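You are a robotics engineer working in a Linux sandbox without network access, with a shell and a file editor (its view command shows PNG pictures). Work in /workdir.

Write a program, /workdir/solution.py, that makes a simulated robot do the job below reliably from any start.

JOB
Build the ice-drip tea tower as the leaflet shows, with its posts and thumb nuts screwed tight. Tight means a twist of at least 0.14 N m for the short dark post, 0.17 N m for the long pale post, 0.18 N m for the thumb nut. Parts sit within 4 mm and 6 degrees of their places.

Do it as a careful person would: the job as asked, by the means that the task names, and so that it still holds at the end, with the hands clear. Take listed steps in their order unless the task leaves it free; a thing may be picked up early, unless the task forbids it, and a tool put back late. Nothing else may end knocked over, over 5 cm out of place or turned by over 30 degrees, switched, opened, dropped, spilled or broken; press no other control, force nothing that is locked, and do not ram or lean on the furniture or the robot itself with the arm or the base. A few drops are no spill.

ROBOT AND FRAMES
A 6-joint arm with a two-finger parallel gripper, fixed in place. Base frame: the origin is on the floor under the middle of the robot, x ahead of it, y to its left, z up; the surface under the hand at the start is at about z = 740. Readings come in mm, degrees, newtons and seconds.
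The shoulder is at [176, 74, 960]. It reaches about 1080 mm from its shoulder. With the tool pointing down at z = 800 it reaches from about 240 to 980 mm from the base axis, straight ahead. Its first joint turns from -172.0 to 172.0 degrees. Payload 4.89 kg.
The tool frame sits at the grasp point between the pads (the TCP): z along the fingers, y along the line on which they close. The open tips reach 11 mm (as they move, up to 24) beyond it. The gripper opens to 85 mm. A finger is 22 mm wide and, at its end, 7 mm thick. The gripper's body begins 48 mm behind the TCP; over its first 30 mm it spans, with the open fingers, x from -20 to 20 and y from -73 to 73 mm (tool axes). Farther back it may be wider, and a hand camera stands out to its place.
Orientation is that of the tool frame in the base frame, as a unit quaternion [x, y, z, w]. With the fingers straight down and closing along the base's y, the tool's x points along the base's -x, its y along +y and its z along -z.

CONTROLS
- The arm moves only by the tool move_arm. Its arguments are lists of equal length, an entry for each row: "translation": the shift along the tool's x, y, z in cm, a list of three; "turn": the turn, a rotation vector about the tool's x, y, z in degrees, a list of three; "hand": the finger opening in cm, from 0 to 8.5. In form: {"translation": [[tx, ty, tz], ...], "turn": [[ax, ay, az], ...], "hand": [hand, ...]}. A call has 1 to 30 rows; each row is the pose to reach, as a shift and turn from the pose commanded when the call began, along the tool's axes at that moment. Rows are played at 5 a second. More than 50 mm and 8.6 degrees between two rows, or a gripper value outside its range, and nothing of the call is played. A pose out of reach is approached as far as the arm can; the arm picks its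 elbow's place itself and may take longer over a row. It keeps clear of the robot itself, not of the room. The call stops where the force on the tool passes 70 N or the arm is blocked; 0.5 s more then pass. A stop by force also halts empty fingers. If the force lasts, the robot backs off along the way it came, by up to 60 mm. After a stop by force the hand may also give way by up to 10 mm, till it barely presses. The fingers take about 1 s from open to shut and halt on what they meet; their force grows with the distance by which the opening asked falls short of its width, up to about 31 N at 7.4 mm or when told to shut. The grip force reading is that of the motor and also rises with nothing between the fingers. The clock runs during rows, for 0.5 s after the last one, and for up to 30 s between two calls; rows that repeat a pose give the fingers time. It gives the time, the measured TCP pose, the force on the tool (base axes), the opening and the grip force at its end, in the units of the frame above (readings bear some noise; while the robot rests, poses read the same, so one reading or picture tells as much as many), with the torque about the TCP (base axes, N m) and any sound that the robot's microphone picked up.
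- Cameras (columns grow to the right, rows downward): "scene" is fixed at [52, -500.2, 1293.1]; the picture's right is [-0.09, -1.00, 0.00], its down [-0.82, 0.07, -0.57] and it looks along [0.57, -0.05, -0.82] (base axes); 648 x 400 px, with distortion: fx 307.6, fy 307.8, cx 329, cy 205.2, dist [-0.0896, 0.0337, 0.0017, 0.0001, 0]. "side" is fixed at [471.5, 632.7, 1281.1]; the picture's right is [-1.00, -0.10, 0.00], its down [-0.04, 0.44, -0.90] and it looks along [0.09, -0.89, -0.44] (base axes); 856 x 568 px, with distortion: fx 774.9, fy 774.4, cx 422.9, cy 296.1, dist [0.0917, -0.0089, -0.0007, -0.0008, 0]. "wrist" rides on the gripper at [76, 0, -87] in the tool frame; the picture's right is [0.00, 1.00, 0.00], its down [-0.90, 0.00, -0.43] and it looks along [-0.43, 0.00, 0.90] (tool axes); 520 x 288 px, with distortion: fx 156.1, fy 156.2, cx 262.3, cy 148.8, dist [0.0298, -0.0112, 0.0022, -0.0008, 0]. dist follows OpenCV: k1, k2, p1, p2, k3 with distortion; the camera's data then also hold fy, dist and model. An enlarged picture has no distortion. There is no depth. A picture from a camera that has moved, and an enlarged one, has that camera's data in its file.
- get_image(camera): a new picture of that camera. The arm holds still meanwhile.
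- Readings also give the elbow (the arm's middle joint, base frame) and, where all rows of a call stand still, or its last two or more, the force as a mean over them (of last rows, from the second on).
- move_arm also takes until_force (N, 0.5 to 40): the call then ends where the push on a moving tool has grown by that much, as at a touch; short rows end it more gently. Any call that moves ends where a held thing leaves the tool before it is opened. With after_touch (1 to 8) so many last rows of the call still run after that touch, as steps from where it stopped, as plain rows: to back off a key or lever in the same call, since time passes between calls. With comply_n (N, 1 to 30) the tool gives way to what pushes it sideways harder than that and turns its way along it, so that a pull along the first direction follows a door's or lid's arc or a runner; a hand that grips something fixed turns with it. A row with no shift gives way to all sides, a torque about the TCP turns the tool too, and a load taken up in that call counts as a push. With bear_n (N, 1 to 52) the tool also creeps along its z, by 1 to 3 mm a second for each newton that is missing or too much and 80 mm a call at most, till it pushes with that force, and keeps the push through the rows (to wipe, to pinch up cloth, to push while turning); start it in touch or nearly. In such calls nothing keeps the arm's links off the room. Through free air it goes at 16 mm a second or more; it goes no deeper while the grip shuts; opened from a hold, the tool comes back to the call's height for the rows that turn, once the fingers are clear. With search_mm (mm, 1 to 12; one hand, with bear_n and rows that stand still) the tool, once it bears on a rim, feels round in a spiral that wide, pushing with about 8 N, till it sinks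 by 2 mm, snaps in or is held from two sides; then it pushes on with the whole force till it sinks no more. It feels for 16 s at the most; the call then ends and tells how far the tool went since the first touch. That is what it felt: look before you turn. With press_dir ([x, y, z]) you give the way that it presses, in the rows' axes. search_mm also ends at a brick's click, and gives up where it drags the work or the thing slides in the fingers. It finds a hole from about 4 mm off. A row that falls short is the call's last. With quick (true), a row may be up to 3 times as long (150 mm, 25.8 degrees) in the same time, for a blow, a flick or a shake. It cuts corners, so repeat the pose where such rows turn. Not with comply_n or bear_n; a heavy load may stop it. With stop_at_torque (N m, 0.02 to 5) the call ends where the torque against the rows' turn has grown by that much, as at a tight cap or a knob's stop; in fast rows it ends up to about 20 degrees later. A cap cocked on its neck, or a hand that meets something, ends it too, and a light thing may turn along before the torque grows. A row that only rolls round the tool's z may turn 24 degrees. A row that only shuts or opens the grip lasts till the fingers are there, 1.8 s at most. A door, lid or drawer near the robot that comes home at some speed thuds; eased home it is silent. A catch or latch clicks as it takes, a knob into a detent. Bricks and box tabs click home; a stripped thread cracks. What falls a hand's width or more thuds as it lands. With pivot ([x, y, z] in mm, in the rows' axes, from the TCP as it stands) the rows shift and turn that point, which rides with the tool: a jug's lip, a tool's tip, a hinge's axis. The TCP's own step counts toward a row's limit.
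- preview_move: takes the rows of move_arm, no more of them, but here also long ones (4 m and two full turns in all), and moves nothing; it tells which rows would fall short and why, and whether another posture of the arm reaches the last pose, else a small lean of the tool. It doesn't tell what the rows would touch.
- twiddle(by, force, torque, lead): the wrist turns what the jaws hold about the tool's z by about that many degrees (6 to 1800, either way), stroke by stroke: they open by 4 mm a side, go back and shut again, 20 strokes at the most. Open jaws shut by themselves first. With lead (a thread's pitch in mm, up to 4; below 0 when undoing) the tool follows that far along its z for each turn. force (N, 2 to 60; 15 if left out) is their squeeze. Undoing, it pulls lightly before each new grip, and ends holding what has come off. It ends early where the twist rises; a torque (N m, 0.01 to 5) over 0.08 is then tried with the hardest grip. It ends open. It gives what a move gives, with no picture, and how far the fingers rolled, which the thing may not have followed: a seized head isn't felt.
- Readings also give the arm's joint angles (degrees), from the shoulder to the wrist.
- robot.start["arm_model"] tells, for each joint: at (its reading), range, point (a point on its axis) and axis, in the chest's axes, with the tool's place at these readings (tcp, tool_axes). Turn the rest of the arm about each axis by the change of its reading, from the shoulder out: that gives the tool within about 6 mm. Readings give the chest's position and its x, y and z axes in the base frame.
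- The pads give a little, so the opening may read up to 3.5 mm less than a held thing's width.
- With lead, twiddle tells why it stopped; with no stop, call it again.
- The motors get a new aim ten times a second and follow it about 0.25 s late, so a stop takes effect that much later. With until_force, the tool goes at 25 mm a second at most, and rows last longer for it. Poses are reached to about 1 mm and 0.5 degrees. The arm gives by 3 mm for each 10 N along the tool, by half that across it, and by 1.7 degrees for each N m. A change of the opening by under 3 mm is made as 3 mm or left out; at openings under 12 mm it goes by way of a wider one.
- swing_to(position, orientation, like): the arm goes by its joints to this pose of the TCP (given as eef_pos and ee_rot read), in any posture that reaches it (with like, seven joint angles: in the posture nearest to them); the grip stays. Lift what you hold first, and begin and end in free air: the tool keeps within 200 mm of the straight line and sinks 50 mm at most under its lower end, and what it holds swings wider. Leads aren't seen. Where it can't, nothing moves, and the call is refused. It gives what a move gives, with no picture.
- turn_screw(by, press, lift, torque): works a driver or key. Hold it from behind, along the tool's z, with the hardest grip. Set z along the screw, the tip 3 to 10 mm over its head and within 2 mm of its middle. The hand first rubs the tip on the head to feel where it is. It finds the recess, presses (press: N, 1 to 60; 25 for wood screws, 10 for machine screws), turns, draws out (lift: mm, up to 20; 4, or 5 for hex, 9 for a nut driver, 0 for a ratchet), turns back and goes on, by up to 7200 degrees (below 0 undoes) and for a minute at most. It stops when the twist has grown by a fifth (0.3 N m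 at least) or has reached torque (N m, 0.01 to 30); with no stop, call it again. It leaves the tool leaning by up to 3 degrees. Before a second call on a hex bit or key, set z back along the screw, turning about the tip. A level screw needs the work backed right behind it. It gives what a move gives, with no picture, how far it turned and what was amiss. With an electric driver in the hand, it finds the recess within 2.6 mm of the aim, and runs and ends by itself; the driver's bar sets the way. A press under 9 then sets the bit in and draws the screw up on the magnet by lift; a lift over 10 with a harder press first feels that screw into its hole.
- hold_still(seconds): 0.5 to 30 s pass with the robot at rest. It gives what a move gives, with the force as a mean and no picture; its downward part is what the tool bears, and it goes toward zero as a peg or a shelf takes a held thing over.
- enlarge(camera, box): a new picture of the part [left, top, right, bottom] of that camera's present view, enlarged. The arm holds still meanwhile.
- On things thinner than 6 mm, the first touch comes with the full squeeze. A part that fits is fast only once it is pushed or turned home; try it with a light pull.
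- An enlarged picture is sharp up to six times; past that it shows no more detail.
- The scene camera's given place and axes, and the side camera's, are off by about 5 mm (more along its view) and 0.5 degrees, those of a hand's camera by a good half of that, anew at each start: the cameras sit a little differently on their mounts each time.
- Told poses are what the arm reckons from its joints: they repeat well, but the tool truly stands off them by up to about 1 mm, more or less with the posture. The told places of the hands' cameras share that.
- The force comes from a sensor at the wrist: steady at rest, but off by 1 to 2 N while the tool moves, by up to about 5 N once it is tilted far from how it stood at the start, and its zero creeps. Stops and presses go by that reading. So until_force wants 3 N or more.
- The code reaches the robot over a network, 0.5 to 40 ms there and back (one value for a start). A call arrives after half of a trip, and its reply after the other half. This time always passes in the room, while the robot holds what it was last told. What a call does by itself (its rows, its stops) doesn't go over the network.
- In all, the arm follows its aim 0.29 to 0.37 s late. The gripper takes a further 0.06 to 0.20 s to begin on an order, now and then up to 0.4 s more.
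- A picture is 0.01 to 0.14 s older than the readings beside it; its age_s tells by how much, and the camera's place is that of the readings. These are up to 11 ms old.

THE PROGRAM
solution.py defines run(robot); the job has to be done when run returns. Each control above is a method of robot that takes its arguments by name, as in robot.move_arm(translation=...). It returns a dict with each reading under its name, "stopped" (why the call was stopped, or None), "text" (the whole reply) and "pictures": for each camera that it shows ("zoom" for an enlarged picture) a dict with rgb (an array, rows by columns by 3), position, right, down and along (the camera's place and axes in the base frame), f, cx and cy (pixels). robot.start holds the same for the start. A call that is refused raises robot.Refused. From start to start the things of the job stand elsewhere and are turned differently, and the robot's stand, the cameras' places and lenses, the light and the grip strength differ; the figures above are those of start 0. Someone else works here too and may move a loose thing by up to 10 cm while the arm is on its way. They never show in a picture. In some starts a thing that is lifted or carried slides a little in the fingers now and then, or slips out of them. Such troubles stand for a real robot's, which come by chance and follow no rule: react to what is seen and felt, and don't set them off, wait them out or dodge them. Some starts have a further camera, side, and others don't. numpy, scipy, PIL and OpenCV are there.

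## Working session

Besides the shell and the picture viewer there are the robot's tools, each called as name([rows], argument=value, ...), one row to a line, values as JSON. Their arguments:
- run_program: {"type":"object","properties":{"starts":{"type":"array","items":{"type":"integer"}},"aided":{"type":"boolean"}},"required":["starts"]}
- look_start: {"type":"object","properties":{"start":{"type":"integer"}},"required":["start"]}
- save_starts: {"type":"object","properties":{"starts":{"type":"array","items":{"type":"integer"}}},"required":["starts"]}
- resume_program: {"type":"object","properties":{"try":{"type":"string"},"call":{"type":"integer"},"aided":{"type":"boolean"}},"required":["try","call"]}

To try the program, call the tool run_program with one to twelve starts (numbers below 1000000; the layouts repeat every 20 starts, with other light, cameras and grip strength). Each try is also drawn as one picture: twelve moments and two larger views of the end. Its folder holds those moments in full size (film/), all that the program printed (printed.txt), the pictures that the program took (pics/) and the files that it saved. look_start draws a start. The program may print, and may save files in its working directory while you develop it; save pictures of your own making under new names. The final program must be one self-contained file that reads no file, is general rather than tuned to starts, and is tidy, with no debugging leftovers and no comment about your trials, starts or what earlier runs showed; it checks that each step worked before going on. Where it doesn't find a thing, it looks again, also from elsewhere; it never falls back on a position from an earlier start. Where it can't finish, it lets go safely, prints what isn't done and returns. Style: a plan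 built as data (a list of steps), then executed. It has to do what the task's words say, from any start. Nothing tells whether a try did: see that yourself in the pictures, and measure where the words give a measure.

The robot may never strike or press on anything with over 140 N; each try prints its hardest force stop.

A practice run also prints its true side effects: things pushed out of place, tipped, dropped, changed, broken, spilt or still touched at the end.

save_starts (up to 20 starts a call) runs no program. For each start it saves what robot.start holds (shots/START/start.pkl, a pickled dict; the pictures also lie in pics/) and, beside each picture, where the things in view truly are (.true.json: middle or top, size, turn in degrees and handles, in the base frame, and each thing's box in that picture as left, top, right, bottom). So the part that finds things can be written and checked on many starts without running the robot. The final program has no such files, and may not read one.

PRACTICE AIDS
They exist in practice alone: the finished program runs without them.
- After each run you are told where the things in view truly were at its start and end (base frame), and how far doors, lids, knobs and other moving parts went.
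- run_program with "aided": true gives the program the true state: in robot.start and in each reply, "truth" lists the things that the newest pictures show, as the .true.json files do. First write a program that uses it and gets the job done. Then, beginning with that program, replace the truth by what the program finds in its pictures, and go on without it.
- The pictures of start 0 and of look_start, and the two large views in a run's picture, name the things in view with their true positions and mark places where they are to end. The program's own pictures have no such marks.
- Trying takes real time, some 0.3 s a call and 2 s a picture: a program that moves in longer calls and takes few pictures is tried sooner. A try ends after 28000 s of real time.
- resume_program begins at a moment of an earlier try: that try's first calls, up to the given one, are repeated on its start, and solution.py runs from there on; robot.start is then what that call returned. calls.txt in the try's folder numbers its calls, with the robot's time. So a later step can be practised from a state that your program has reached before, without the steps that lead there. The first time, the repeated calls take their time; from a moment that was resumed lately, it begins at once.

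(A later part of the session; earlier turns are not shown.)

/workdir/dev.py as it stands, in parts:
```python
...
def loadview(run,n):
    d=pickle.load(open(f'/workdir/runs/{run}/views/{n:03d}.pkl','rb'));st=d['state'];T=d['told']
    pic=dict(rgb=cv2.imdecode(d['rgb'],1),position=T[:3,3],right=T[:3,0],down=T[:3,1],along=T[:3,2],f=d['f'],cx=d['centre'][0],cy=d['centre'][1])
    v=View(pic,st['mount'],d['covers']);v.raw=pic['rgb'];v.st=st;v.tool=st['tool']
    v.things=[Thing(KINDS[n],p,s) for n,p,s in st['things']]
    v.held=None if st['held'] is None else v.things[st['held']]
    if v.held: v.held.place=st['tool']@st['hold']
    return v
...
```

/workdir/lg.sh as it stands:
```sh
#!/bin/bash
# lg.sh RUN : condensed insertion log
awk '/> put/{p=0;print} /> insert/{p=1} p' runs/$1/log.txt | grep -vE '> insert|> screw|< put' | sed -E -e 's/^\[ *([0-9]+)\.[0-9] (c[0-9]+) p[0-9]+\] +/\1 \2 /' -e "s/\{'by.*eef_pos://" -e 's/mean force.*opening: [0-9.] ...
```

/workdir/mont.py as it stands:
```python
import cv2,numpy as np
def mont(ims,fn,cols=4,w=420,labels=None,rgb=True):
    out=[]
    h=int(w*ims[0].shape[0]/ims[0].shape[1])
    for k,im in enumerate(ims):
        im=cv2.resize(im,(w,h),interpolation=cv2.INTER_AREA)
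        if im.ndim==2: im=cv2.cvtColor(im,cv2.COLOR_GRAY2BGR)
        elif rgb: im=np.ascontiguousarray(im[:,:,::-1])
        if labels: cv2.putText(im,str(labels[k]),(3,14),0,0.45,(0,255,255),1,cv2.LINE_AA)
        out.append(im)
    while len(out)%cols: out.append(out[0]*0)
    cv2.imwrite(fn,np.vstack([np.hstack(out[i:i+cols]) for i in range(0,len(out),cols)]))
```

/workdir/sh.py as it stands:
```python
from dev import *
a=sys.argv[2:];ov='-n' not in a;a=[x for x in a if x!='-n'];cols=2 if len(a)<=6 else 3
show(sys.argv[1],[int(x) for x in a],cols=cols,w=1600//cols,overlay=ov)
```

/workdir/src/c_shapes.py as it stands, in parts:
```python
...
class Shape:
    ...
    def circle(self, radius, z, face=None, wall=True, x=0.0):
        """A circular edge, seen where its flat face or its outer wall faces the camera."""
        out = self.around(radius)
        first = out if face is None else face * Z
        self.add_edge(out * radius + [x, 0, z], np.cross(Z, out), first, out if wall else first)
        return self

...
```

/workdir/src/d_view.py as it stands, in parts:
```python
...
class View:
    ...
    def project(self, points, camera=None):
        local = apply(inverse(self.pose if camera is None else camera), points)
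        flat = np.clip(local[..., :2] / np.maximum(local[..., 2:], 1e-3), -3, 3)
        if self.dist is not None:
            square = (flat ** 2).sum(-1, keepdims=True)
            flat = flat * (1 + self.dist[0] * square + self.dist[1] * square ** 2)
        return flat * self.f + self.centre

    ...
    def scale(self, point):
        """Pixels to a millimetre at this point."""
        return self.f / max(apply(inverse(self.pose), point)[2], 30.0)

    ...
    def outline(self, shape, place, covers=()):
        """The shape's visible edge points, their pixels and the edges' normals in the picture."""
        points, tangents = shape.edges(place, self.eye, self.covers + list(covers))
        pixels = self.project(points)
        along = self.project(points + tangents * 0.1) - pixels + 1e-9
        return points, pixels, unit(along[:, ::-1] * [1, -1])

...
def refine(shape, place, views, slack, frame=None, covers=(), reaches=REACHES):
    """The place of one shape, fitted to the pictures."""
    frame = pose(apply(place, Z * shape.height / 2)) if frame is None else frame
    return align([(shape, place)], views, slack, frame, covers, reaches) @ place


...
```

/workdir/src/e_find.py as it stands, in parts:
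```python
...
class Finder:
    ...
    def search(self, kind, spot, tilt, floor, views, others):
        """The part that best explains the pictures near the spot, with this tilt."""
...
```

```bash
cd /workdir && ./lg.sh 011_start21 | grep -E "put|twiddle|search|tower \(view[0-9]+,|member \(view[0-9]+\)" | sed -e 's/{.bear_n.: 5, .search_mm.: 3} stopped in row 3: //' | cut -c1-150; grep -B14 Traceback runs/011_start39/log.txt | cut -c1-220; grep -c find_again runs/011_*/log.txt
```

```text
47 c37 > put first dark post
104 c71 member (view29) dark post moved [ 0.2 -0.33 0.21] on base [75.11 -0.01 27.84] tilt0.0 TRUE d[-0.9 0.7 0.4] tilt0
175 c74 . twiddle [536.7, -387.0, 835.5] | fingers rolled: 880.0 | strokes: 6
210 c75 . twiddle [536.6, -387.0, 835.1] | fingers rolled: 181.0 | strokes: 4 | stopped: TIGHT
220 c81 tower (view30,view31) base moved [-3.42 2.5 ] -3.23 TRUE d[0.1 0.7 0.5] tilt0
220 c81 > put second dark post
272 c114 member (view43) dark post moved [-0.03 -0.17 -0.13] on base [-75.07 -0.51 28. ] tilt0.0 TRUE d[-0. 1.3 0.3] tilt0
342 c117 . twiddle [446.2, -507.3, 835.7] | fingers rolled: 880.0 | strokes: 6
378 c118 . twiddle [446.7, -508.2, 835.5] | fingers rolled: 190.0 | strokes: 4 | stopped: TIGHT
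388 c124 tower (view44,view45) base moved [ 0.62 -0.34] -0.53 TRUE d[-0.3 0.3 0.5] tilt0
388 c124 > put beaker
419 c147 tower (view52,view53) base moved [0.08 0.16] -0.01 TRUE d[-0.3 0. 0.5] tilt0
419 c147 > put lower shelf
452 c170 tower (view60,view61) base moved [0.21 0.32] -0.04 TRUE d[-0.5 -0.3 0.5] tilt0
452 c170 > put first pale post
471 c187 member (view68) pale post moved [-0.32 -0.34 0.1 ] on base [ 74.63 -0.19 115.93] tilt0.0 
554 c190 . twiddle [538.9, -388.5, 939.6] | fingers rolled: 1075.0 | strokes: 8 | stopped: TIGHT
565 c196 tower (view69,view70) base moved [0.3 0.22] 0.37 TRUE d[-0.7 -0.3 0.5] tilt0
565 c196 > put second pale post
589 c210 . move 3 hand 16.0 it sank and bears again, or is held from two sides [-1.7, -1.0, -6.2] [ 446.7 -507.6 942. ] F [-0.4 0. 0.3] op 24.
590 c213 member (view77) pale post moved [-0.12 -0.08 0.49] on base [-75.94 0.8 115.75] tilt0.0 TRUE d[-0.6 1. 0.5] tilt0
660 c216 . twiddle [446.3, -507.0, 940.1] | fingers rolled: 880.0 | strokes: 6
697 c217 . twiddle [445.7, -506.7, 939.8] | fingers rolled: 215.0 | strokes: 4 | stopped: TIGHT
708 c223 tower (view78,view79) base moved [-0.21 0.04] -0.05 TRUE d[-0.9 -0.1 0.5] tilt0
708 c223 > put lower ring
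779 c264 tower (view91,view92) base moved [-0.11 -0.55] -0.16 TRUE d[-0.7 0.2 0.5] tilt0
779 c264 > put leaf funnel
810 c286 tower (view99,view100) base moved [0. 0.32] 0.02 TRUE d[-0.7 -0.2 0.5] tilt0
810 c286 > put basket
845 c309 tower (view107,view108) base moved [-0.12 0.23] 0.03 TRUE d[-0.5 -0.3 0.5] tilt0
845 c309 > put drip plate
876 c331 tower (view115,view116) base moved [-0.2 0.22] 0.03 TRUE d[-0.7 -0.4 0.5] tilt0
876 c331 > put upper shelf
910 c354 tower (view123,view124) base moved [-0.02 0.2 ] 0.16 TRUE d[-0.7 -0.6 0.5] tilt0
910 c354 > put first nut
936 c370 . move 3 hand 19.0 it sank and bears again, or is held from two sides [-0.2, 0.2, 0.0] [ 537.7 -388.3 988.7] F [1.3 0.3 0. ] op 28.3 
953 c371 . move 3 hand 19.0 {'bear_n': 5, 'search_mm': 3} [7.1, 1.9, 0.2] [ 545. -386.2 989.1] F [-2.9 6.9 3. ] op 28.1 32.7 
955 c374 member (view131) nut moved [-1.77 0.95 -0.89] on base [ 80.18 -2.34 223.53] tilt0.0 
1026 c377 . twiddle [542.8, -384.3, 988.2] | fingers rolled: 880.0 | strokes: 6
1093 c378 . twiddle [542.5, -383.8, 985.6] | fingers rolled: 900.0 | strokes: 6
1142 c379 . twiddle [542.8, -384.0, 983.6] | fingers rolled: 404.0 | strokes: 5 | stopped: TIGHT
1153 c385 tower (view132,view133) base moved [3.6 5.71] -1.52 TRUE d[-0.6 -1. 0.5] tilt0
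1153 c385 > put second nut
1180 c399 . move 3 hand 19.0 it sank and bears again, or is held from two sides [-2.7, -2.1, -2.5] [ 448.3 -502. 990.5] F [-2. 0.5 0.2] op 28.
1186 c400 . move 3 hand 19.0 it sank and bears again, or is held from two sides [-0.5, 0.1, 0.0] [ 447.9 -501.9 990.5] F [2.3 1.6 0.2] op 28.3
1187 c403 member (view140) nut moved [ 0.04 -0.51 -0.41] on base [-77.89 -0.17 223.17] tilt0.0 TRUE d[-0.3 0.9 0.3] tilt0
1262 c406 . twiddle [447.8, -501.8, 987.6] | fingers rolled: 1210.0 | strokes: 7
1330 c407 . twiddle [448.2, -502.0, 985.5] | fingers rolled: 920.0 | strokes: 6
1353 c408 . twiddle [447.5, -502.1, 985.8] | fingers rolled: 37.0 | strokes: 2 | stopped: TIGHT
1364 c414 tower (view141,view142) base moved [-1.81 -0.21] 0.76 TRUE d[-0.9 0. 0.5] tilt0
1364 c414 > put upper ring
1394 c435 tower (view149,view150) base moved [-0.4 0.73] -0.01 TRUE d[-0.7 -0.1 0.5] tilt0
1394 c435 > put ice funnel
1433 c450 . move 3 hand 47.0 {'bear_n': 5, 'search_mm': 3} [-0.4, 3.6, -0.1] [ 495.1 -442.1 1032.3] F [ 0.4 -2.9 0.9] op 54.7 38.2 
1450 c451 . move 3 hand 47.0 {'bear_n': 5, 'search_mm': 3} [-1.4, -1.8, -0.2] [ 493.6 -443.7 1032. ] F [-0.2 0. 1. ] op 54.7 38.0 
1461 c459 tower (view157,view158) base moved [-0.17 0.29] 0.12 TRUE d[-0.5 -0.3 0.5] tilt0
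1461 c459 > put lid
1514 c497 tower (view170,view171) base moved [-0.17 0.14] -0.07 TRUE d[-0.6 -0.2 0.5] tilt0
1514 c497 > put needle
1550 c519 tower (view178,view179) base moved [0.11 0.1 ] -0.11 TRUE d[-0.7 -0.3 0.5] tilt0
[ 826.3 c319 p115]    member (view114,view115) plate moved [-0.28  0.11  0.69] on base [ -0.07  -0.39 168.78] tilt0.6 TRUE d[ 0.2 -0.5 -0.8] tilt0
[ 826.3 c319 p115] > put upper shelf
[ 826.3 c319 p115]  > next_move <shelf [ 698.4 -162.9  757. ] tilt0 s0.78> T[ 470.5 -363.2  946. ]
[ 826.3 c319 p115]  < next_move (<grasp shelf yaw37 lean0 skew0 open74 along0>,None) 
[ 826.3 c319 p115]  > take <grasp shelf yaw37 lean0 skew0 open74 along0>
[ 829.5 c321 p116]     confirm view116 True <shelf [ 698.7 -162.3  757. ] tilt0 s0.80> moved [0.24 0.58 0.  ] -0.0
[ 831.0 c323 p117]     confirm view117 True <shelf [ 698.7 -162.8  757. ] tilt0 s0.81> moved [ 0.05 -0.51  0.  ] -0.0
[ 832.5 c324 p117]     . move 4 hand 74.0 {'until_force': 5}   [ 698.2 -162.1  772.3] F [-0.5 -0.1 -0.1] op 73.9 0.1 
[ 832.5 c325 p118]     confirm view118 True <shelf [ 699.  -162.5  757. ] tilt0 s0.78> moved [0.25 0.3  0.  ] -0.0
[ 834.7 c327 p118]     . move 1 hand 45.0    [ 698.3 -162.1  772.7] F [-0.5 -0.1  0.3] op 53.9 31.0 
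[ 834.7 c328 p119]     track view119 fit-hold [ 0.04 -0.21  0.14] 0.1 change [0. 0. 0.] 0.0 support 0.79 TRUE d[-0.6 -0.   0. ] tilt0 own tilt0.3
[ 836.0 c329 p119]  < take True 
[ 836.0 c329 p119]  > insert upper shelf <grasp shelf yaw37 lean0 skew0 open74 along0>
[ 837.3 c330 p119]     . move 20 hand 45.0  stopped in row 4: the held thing left the tool  [ 686.1 -181.3  904.9] F [-0.1 -0.4 -0.4] op 44.7 0.0 
[ 837.3 c330 p119] Traceback (most recent call last):
runs/011_start0/log.txt:1
runs/011_start21/log.txt:0
runs/011_start26/log.txt:1
runs/011_start39/log.txt:0
```

```bash
cd /workdir && python3 sh.py 011_start26 112 113 114 115 120 123; python3 - <<'EOF'
from dev import *
for n in (106,107,112,113,114,115,120,122,131):
    v=loadview('011_start26',n)
    print(n,[(t['name'][-6:],t['centre'],t['tilt']) for t in v.st['truth'] if t['name'] in('leaf funnel','leaf basket','drip plate','tower base')])
EOF
```

```text
106 [('r base', [593.0, -476.0, 757.0], 0), ('funnel', [593.0, -475.0, 871.0], 0), ('basket', [593.0, -476.0, 897.0], 0), (' plate', [228.0, -577.0, 748.0], 0)]
107 [('r base', [593.0, -476.0, 757.0], 0), ('funnel', [593.0, -475.0, 871.0], 0), ('basket', [593.0, -476.0, 897.0], 0), (' plate', [228.0, -577.0, 748.0], 0)]
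112 [('r base', [593.0, -476.0, 757.0], 0), ('funnel', [593.0, -475.0, 871.0], 0), ('basket', [593.0, -476.0, 897.0], 0), (' plate', [592.0, -476.0, 945.0], 0)]
113 [('r base', [593.0, -476.0, 757.0], 0), ('funnel', [593.0, -475.0, 871.0], 0), ('basket', [593.0, -476.0, 897.0], 0), (' plate', [592.0, -475.0, 916.0], 0)]
114 [('r base', [593.0, -476.0, 757.0], 0), ('funnel', [592.0, -476.0, 871.0], 0), ('basket', [590.0, -476.0, 897.0], 0), (' plate', [590.0, -476.0, 916.0], 0)]
115 [('r base', [593.0, -476.0, 757.0], 0), ('funnel', [592.0, -476.0, 871.0], 0), ('basket', [590.0, -476.0, 897.0], 0), (' plate', [590.0, -476.0, 916.0], 0)]
120 [('r base', [593.0, -476.0, 757.0], 0), ('funnel', [592.0, -476.0, 871.0], 0), ('basket', [590.0, -476.0, 897.0], 0), (' plate', [590.0, -476.0, 916.0], 0)]
122 [('r base', [593.0, -476.0, 757.0], 0), ('funnel', [592.0, -476.0, 871.0], 0), ('basket', [590.0, -476.0, 897.0], 0), (' plate', [590.0, -476.0, 916.0], 0)]
131 [('r base', [593.0, -476.0, 757.0], 0), ('funnel', [592.0, -476.0, 871.0], 0), ('basket', [590.0, -476.0, 897.0], 0), (' plate', [590.0, -476.0, 916.0], 0)]
```

View /workdir/v/a.png

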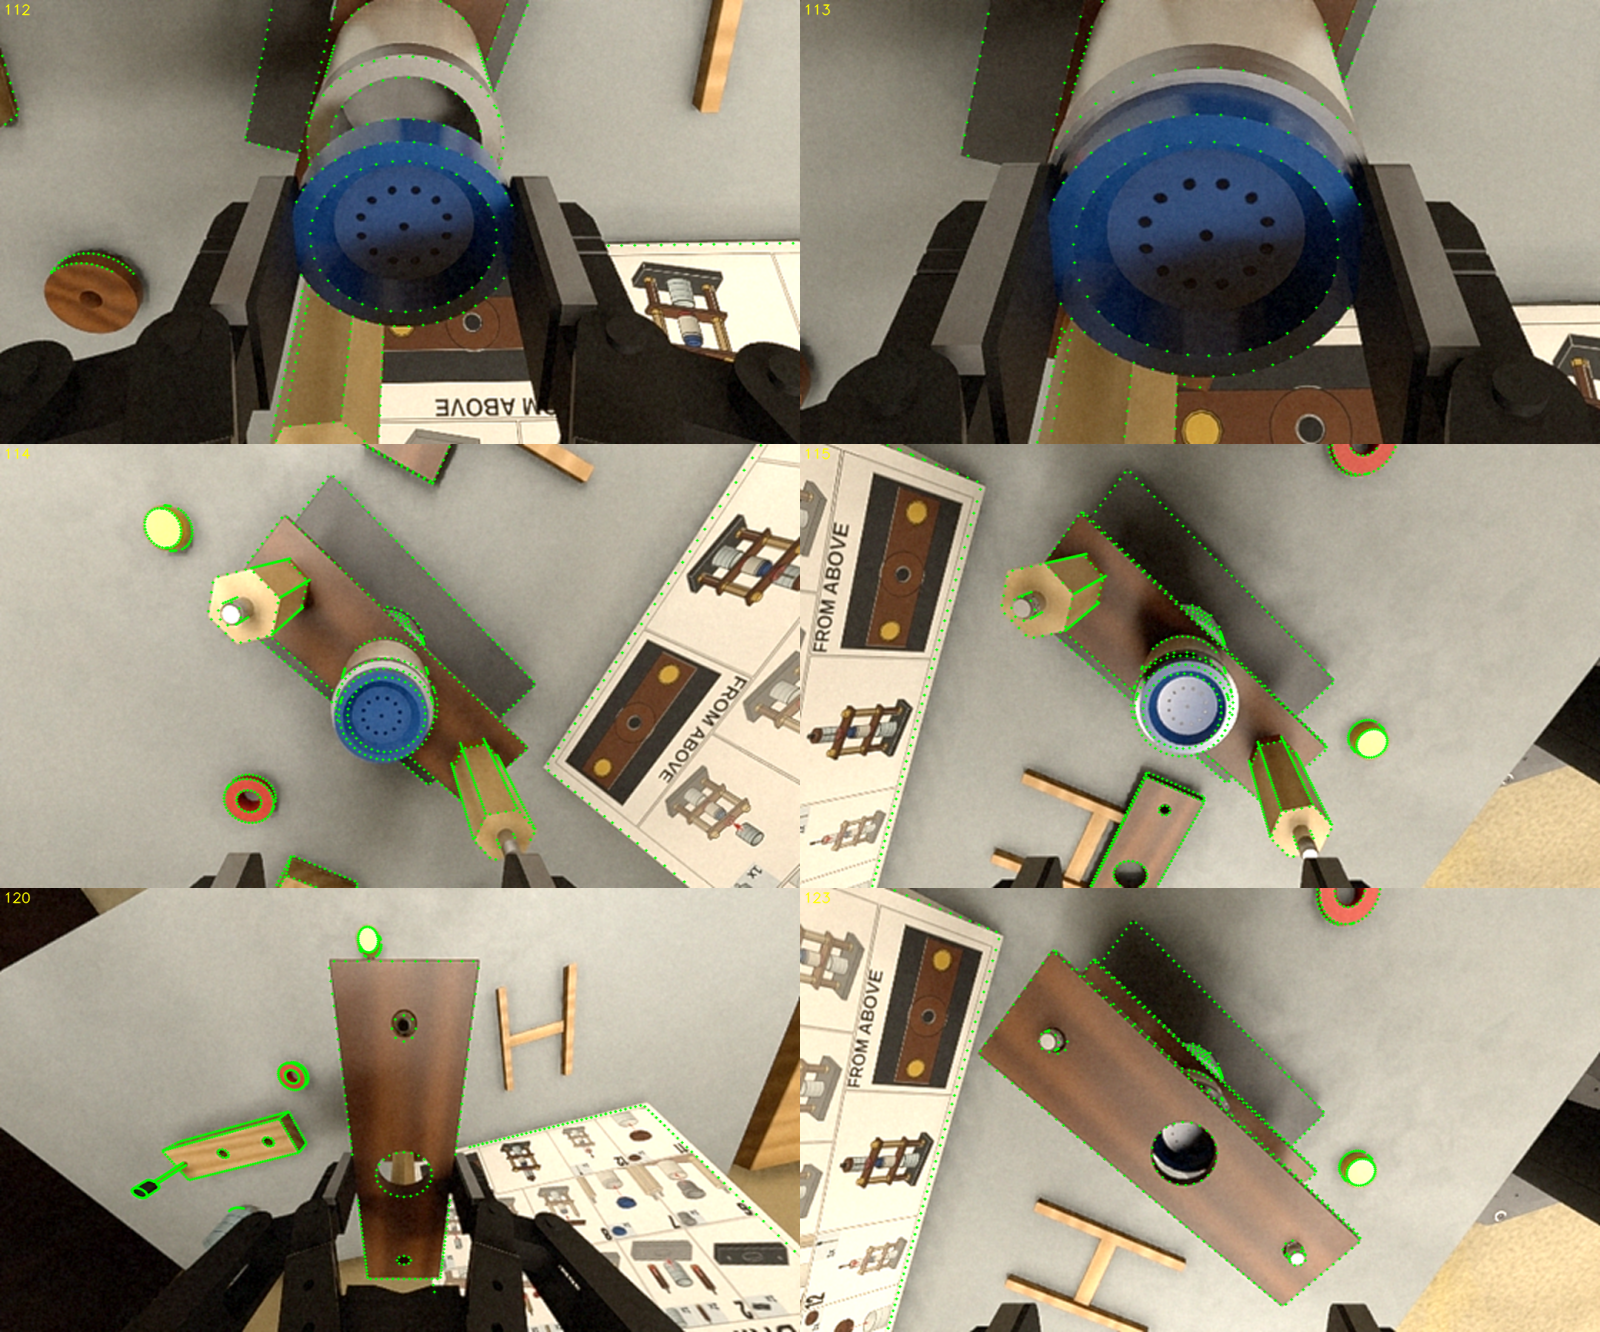

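```bash
cd /workdir && awk '/> put ice funnel/{p=1} /> put needle/{p=0} p' runs/011_start21/log.txt | cut -c1-210 | sed -E 's/  +/ /g'; grep -B4 -A6 "> find_again" runs/011_start0/log.txt runs/011_start26/log.txt | cut -c1-200 | sed -E 's/  +/ /g; s/^runs[^ ]*log.txt.//'; grep -h "track" runs/011_start21/log.txt | awk '{print}' | sed -E 's/.*(view[0-9]+).*change (\[[^]]*\] [-0-9.]+) support ([0-9.]+).*/\1 \2 \3/' | awk '{gsub(/[\[\]]/," "); if (($2>0.9||$2<-0.9)||($4>0.9||$4<-0.9)||($5>1.2||$5<-1.2)) print}'
```

```text
[1394.5 c435 p150] > put ice funnel
[1394.5 c435 p150] > next_move <ice funnel [ 556. -628.4 786. ] tilt0 s0.48> T[ 494.3 -443.1 939. ]
[1394.5 c435 p150] < next_move (<grasp ice funnel yaw293 lean0 skew0 open76 along0>,None) 
[1394.5 c435 p150] > take <grasp ice funnel yaw293 lean0 skew0 open76 along0>
[1399.5 c437 p151] confirm view151 True <ice funnel [ 556.4 -629.2 786. ] tilt0 s0.67> moved [ 0.37 -0.82 0. ] 0.0
[1400.5 c439 p152] confirm view152 True <ice funnel [ 556.3 -629.1 786. ] tilt0 s0.70> moved [-0.09 0.05 0. ] 0.0
[1402.8 c440 p152] . move 7 hand 76.0 {'until_force': 5} [ 555.5 -629.2 828.3] F [-0.3 -0.1 0.2] op 75.7 0.1 
[1402.8 c441 p153] confirm view153 True <ice funnel [ 556.4 -629.3 786. ] tilt0 s0.67> moved [ 0.11 -0.17 0. ] 0.0
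[1406.0 c443 p153] . move 1 hand 47.0 [ 555.3 -630. 828.3] F [-0.1 0.5 -0.2] op 55.2 38.6 
[1406.0 c444 p154] track view154 fit-hold [ 0.15 0.07 -0.58] -0.3 change [0. 0. 0.] 0.0 support 0.68 TRUE d[-0.1 1.8 -0. ] tilt1 own tilt0.1
[1407.4 c445 p154] < take True 
[1407.4 c445 p154] > insert ice funnel <grasp ice funnel yaw293 lean0 skew0 open76 along0>
[1410.1 c447 p155] track view155 fit-hold [1.79 0.05 1.71] -0.6 change [1.63 0. 2.29] -0.3 support 0.54 TRUE d[ 0.2 0.1 -2.7] tilt0 own tilt0.5
[1410.1 c447 p155] tower (view155) base moved [ 0. -0.1] 0.04 TRUE d[-0.7 -0. 0.5] tilt0
[1415.7 c449 p155] . move 20 hand 47.0 {'until_force': 4} stopped in row 20: TOUCH [ 495.4 -445.4 1032.5] F [ 0. 0.7 -2.3] op 54.7 38.4 
[1433.1 c450 p155] . move 3 hand 47.0 {'bear_n': 5, 'search_mm': 3} [-0.4, 3.6, -0.1] [ 495.1 -442.1 1032.3] F [ 0.4 -2.9 0.9] op 54.7 38.2 
[1450.0 c451 p155] . move 3 hand 47.0 {'bear_n': 5, 'search_mm': 3} [-1.4, -1.8, -0.2] [ 493.6 -443.7 1032. ] F [-0.2 0. 1. ] op 54.7 38.0 
[1450.0 c452 p156] track view156 fit-hold [-1.07 -0.1 1.96] -1.0 change [-1.25 0. 2.55] -0.7 support 0.69 TRUE d[-0.6 0.3 0.1] tilt1 own tilt1.0
[1450.0 c452 p156] < insert -0.13 
[1451.4 c453 p156] . move 1 hand 68.0 [ 493.7 -443.6 1030.9] F [0. 0.4 0. ] op 68.3 0.0 
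[1461.5 c459 p158] tower (view157,view158) base moved [-0.17 0.29] 0.12 TRUE d[-0.5 -0.3 0.5] tilt0
[1461.5 c459 p158] member (view157,view158) ice funnel moved [-1.95 -0.86 0.94] on base [ -2.04 1.65 199.81] tilt0.7 TRUE d[ 0.6 0. -0.8] tilt0
[1461.5 c459 p158] > put lid
[1461.5 c459 p158] > next_move <lid [ 545.2 -852.4 748.5] tilt0 s0.80> T[ 492.9 -441.7 1023. ]
[1461.5 c459 p158] < next_move (<grasp lid yaw285 lean24 skew24 open76 along0>,T[ 260. -600. 740.]) 
[1461.5 c459 p158] > take <grasp lid yaw285 lean24 skew24 open76 along0>
[1466.8 c461 p159] confirm view159 True <lid [ 546.3 -853.2 748.5] tilt0 s0.80> moved [ 1.1 -0.74 0. ] 0.0
[1468.4 c463 p160] confirm view160 True <lid [ 546.2 -853.8 748.5] tilt0 s0.64> moved [-0.06 -0.61 0. ] 0.0
[1470.2 c464 p160] . move 5 hand 76.0 {'until_force': 5} [ 543.4 -841.3 764.2] F [0. 0.3 1.2] op 76.4 0.1 
[1470.2 c465 p161] confirm view161 True <lid [ 546.5 -854.6 748.5] tilt0 s0.56> moved [ 0.24 -0.81 0. ] 0.0
[1473.4 c467 p161] . move 1 hand 47.0 [ 543.7 -842.8 764.5] F [-0.1 0.2 1.7] op 55.9 38.3 
[1473.4 c468 p162] track view162 fit-hold [ 2.23 0.19 -2.98] 0.2 change [ 0. 0. -0.] 0.0 support 0.65 TRUE d[-0.8 2.5 -0.5] tilt0 own tilt0.1
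[1474.8 c469 p162] < take True 
[1474.8 c469 p162] > park T[ 260. -600. 740.] 56
[1478.8 c471 p163] track view163 fit-hold [ 1.68 0.14 -2.37] 0.2 change [-0.54 0. 0.61] -0.0 support 0.75 TRUE d[-0.3 3.5 0.9] tilt0 own tilt0.4
[1484.2 c473 p163] . move 20 hand 47.0 {'until_force': 4} stopped in row 19: TOUCH [ 260.7 -587.4 763.8] F [0.4 0.5 2. ] op 55.9 38.0 
[1485.3 c474 p163] . move 1 hand 68.0 [ 260.7 -587.4 763.7] F [0.3 0.1 1.6] op 68.8 0.1 
[1487.0 c475 p163] > next_move <lid [ 260. -600. 748.5] tilt0 s0.56> T[ 492.9 -441.7 1023. ]
[1487.0 c475 p163] < next_move (<grasp lid yaw273 lean0 skew0 open76 along0>,None) 
[1487.0 c475 p163] > take <grasp lid yaw273 lean0 skew0 open76 along0>
[1488.8 c477 p164] confirm view164 True <lid [ 260.9 -597.4 748.5] tilt0 s0.86> moved [0.85 2.61 0. ] 0.0
[1490.4 c479 p165] confirm view165 True <lid [ 261.1 -597.1 748.5] tilt0 s0.84> moved [0.25 0.25 0. ] 0.0
[1492.0 c480 p165] . move 4 hand 76.0 {'until_force': 5} [ 260.3 -596.4 769.6] F [-0.3 0.6 0. ] op 76.8 0.0 
[1492.0 c481 p166] confirm view166 True <lid [ 260.8 -597.6 748.5] tilt0 s0.80> moved [-0.27 -0.48 0. ] 0.0
[1494.5 c483 p166] . move 1 hand 47.0 [ 261.2 -597.3 769.8] F [-0.5 0.6 0.9] op 55.7 30.6 
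[1494.5 c484 p167] track view167 fit-hold [ 0.3 -0.1 -0.7] 0.3 change [0. 0. 0.] 0.0 support 0.86 TRUE d[-0.2 1.6 0.5] tilt0 own tilt0.1
[1495.9 c485 p167] < take True 
[1495.9 c485 p167] > insert lid <grasp lid yaw273 lean0 skew0 open76 along0>
[1499.3 c487 p168] track view168 fit-hold [ 0.54 -0.07 -0.6 ] 0.6 change [0.24 0. 0.1 ] 0.2 support 0.80 TRUE d[ 0.1 -0.1 -0.3] tilt0 own tilt0.3
[1499.3 c487 p168] tower (view168) base moved [ 0.24 -0.27] 0.04 TRUE d[-0.8 -0. 0.5] tilt0
[1504.0 c489 p168] . move 20 hand 47.0 {'until_force': 4} stopped in row 15: TOUCH [ 492.9 -442.5 1054.1] F [0.4 0.4 1. ] op 55.7 30.3 
[1504.0 c490 p169] track view169 fit-hold [-0.09 0.33 -0.64] 0.5 change [-0.38 0. 0.07] 0.2 support 0.86 TRUE d[-0.3 0.9 0.4] tilt1 own tilt0.4
[1504.0 c490 p169] < insert 1.14 
[1505.4 c491 p169] . move 1 hand 68.0 [ 492.9 -442.5 1054.1] F [0.1 0.3 0.2] op 68.3 0.0 
[1514.8 c497 p171] tower (view170,view171) base moved [-0.17 0.14] -0.07 TRUE d[-0.6 -0.2 0.5] tilt0
[1514.8 c497 p171] member (view170,view171) lid moved [-0.24 0.21 0.66] on base [ -1.61 0.87 284.8 ] tilt0.3 TRUE d[ 0.1 0.5 -1.3] tilt0
[ 47.2 c39 p19] > take <grasp dark post yaw-13 lean0 skew90 open49 along0>
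[ 59.1 c41 p20] confirm view20 True <dark post [851.6 -34.1 752.5] tilt90 s0.75> moved [0.39 0.44 0. ] 0.1
[ 60.6 c43 p21] confirm view21 False <dark post [851.6 -34.1 752.5] tilt90 s0.75> moved [0. 0. 0.] 0.0
[ 60.6 c43 p21] < take False 
[ 60.6 c43 p21] > find_again <dark post [851.6 -34.1 752.5] tilt90 s0.75>
[ 67.4 c48 p23] > next_move <dark post [ 843.6 -119.6 752.5] tilt90 s0.67> T[ 513.2 -307.8 764. ]
[ 67.4 c48 p23] < next_move (<grasp dark post yaw147 lean24 skew66 open49 along-12>,T[800. 160. 740.]) 
[ 67.4 c48 p23] > take <grasp dark post yaw147 lean24 skew66 open49 along-12>
[ 72.1 c50 p24] confirm view24 True <dark post [ 844. -119.9 752.5] tilt90 s0.81> moved [ 0.35 -0.23 0. ] -0.0
[ 73.6 c52 p25] confirm view25 True <dark post [ 843.9 -119.7 752.5] tilt90 s0.78> moved [-0.08 0.11 0. ] -0.0
[ 75.7 c53 p25] . move 7 hand 48.9 {'until_force': 5} [ 842.9 -118.8 768.6] F [-0.2 -0.3 0. ] op 49.1 0.1 
--
[ 762.2 c260 p95] > take <grasp basket yaw258 lean0 skew0 open69 along0>
[ 768.2 c263 p96] confirm view96 True <basket [ 93.3 -633. 758. ] tilt0 s0.72> moved [ 0.26 -0.32 0. ] 0.0
[ 769.6 c265 p97] confirm view97 False <basket [ 93.3 -633. 758. ] tilt0 s0.72> moved [0. 0. 0.] 0.0
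[ 769.6 c265 p97] < take False 
[ 769.6 c265 p97] > find_again <basket [ 93.3 -633. 758. ] tilt0 s0.72>
[ 776.3 c270 p99] > next_move <basket [ 42.1 -661.4 758. ] tilt0 s0.84> T[ 592.7 -474.9 879. ]
[ 776.3 c270 p99] < next_move (<grasp basket yaw253 lean0 skew0 open69 along0>,None) 
[ 776.3 c270 p99] > take <grasp basket yaw253 lean0 skew0 open69 along0>
[ 779.2 c272 p100] confirm view100 True <basket [ 42.4 -661.4 758. ] tilt0 s0.73> moved [0.27 0. 0. ] 0.0
[ 780.6 c274 p101] confirm view101 True <basket [ 42.5 -661.5 758. ] tilt0 s0.60> moved [ 0.09 -0.08 0. ] 0.0
[ 782.1 c275 p101] . move 4 hand 68.6 {'until_force': 5} [ 42. -661.5 790.6] F [-0.2 -0.4 -0.2] op 68.4 0.1 
view22  -0.9   0.    1.69  2.7 0.51
view155  1.63 0.   2.29  -0.3 0.54
view156  -1.25  0.    2.55  -0.7 0.69
view176  -0.19 -0.   -0.13  3.0 0.47
view177  -1.11 -0.    0.65  4.0 0.21
```

```bash
cd /workdir && cat > t14.py <<'EOF'
from dev import *
import re
def confirms(run):
    out=[]
    for l in open(f'runs/{run}/log.txt'):
        m=re.search(r'confirm view(\d+) True <([a-z ]+) \[([^\]]*)\] tilt(\d+)',l)
        if m: out.append((int(m[1]),m[2],np.array(m[3].split(),float),int(m[4])))
    return out
def crop(v,t,size=520,overlay=True,gain=1.5,r=None):
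    c=v.project(t.middle);r=(r or np.hypot(t.shape.radius,t.shape.height/2)*1.0+4)*v.scale(t.middle);z=size/(2*r)
    M=np.array([[z,0,size/2-c[0]*z],[0,z,size/2-c[1]*z]])
    im=cv2.warpAffine((255*np.clip(v.raw/255*gain,0,1)**0.8).astype(np.uint8),M,(size,size),flags=cv2.INTER_CUBIC)
    if overlay:
        p,uv,_=v.outline(t.shape,t.place)
        for q in uv:
            q=M@[*q,1];cv2.circle(im,(int(q[0]*16),int(q[1]*16)),22,(0,255,0),-1,cv2.LINE_AA,4)
    return im
if __name__=='__main__':
    run=sys.argv[1];ims=[];lab=[];cs=confirms(run)
    for name in sys.argv[2].split(','):
        mine=[c for c in cs if c[1]==name][-3:]
        for n,_,mid,tilt in mine[1:]:
            v=loadview(run,n);t=min([t for t in v.things if t.name==name],key=lambda t:np.linalg.norm(t.middle-mid))
            t.place=refine(t.shape,t.place,[v],[2,2,0,0,0,2*(t.kind.symmetry>0)])
            ims.append(crop(v,t));lab.append(f'{name}{n}')
    mont(ims,'v/a.png',cols=4,w=450,labels=lab)
EOF
python3 t14.py 011_start0 "beaker,ice funnel,leaf funnel,basket,ring,lid"
```

```text
(no output)
```

View /workdir/v/a.png

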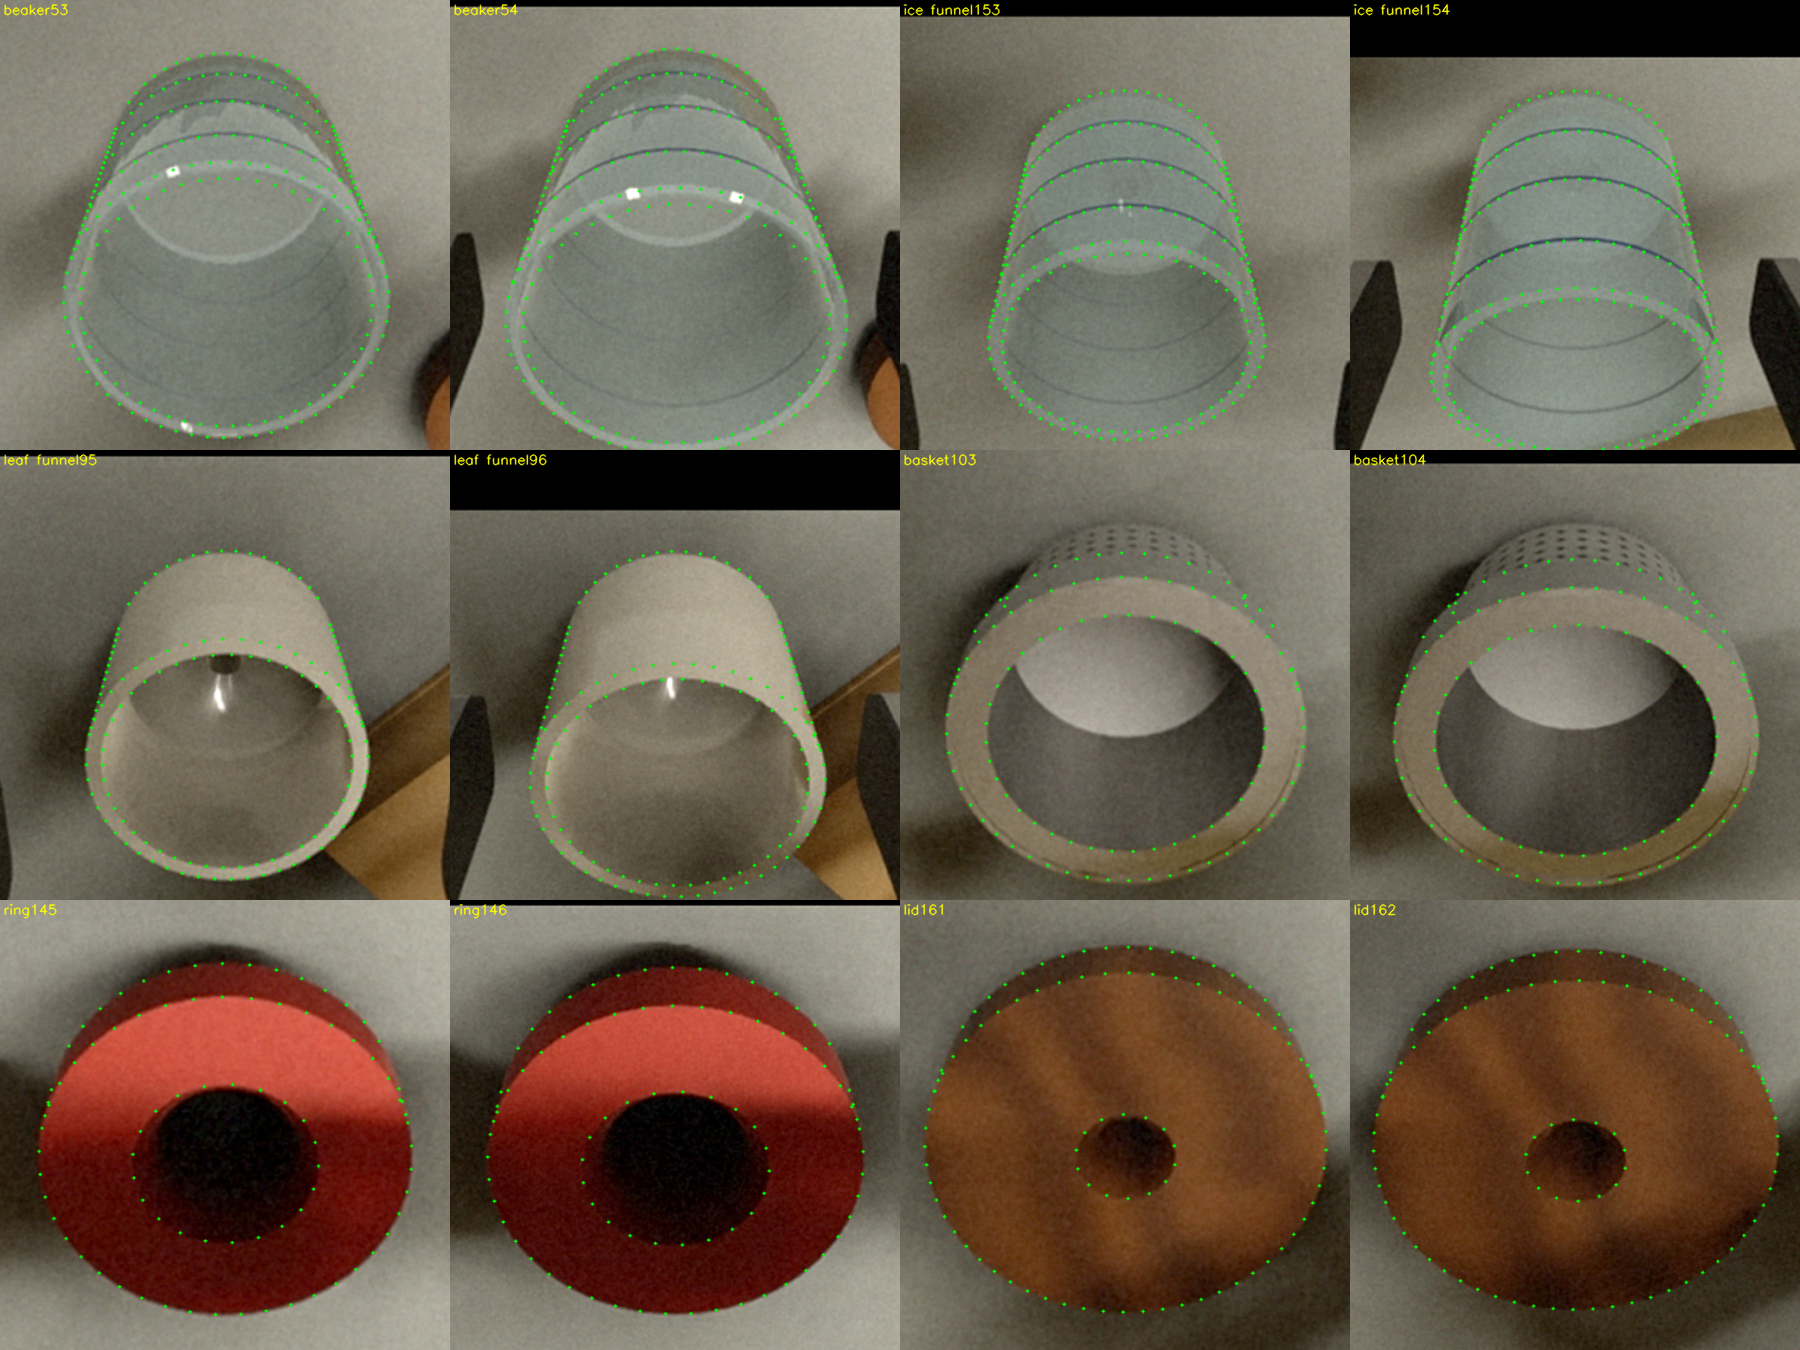

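```bash
cd /workdir && cat > t15.py <<'EOF'
from t14 import *
ims=[];lab=[]
for run,n,name in eval(sys.argv[1]):
    v=loadview(run,n)
    t=v.held if v.held and v.held.name==name else min([t for t in v.things if t.name==name],key=lambda t:np.linalg.norm(t.middle-v.tool[:3,3]))
    if t is not v.held: t.place=refine(t.shape,t.place,[v],[2,2,0,0,0,2*(t.kind.symmetry>0)])
    ims.append(crop(v,t,gain=1.8));lab.append(f'{name}{n}')
mont(ims,'v/a.png',cols=4,w=450,labels=lab)
EOF
python3 t15.py "[('011_start21',159,'lid'),('011_start21',160,'lid'),('011_start21',161,'lid'),('011_start21',155,'ice funnel'),('011_start0',112,'plate'),('011_start0',128,'nut'),('011_start0',132,'nut'),('011_start0',70,'pale post'),('011_start0',169,'needle'),('011_start0',170,'needle'),('011_start0',172,'needle'),('011_start0',173,'needle')]"
```

```text
(no output)
```

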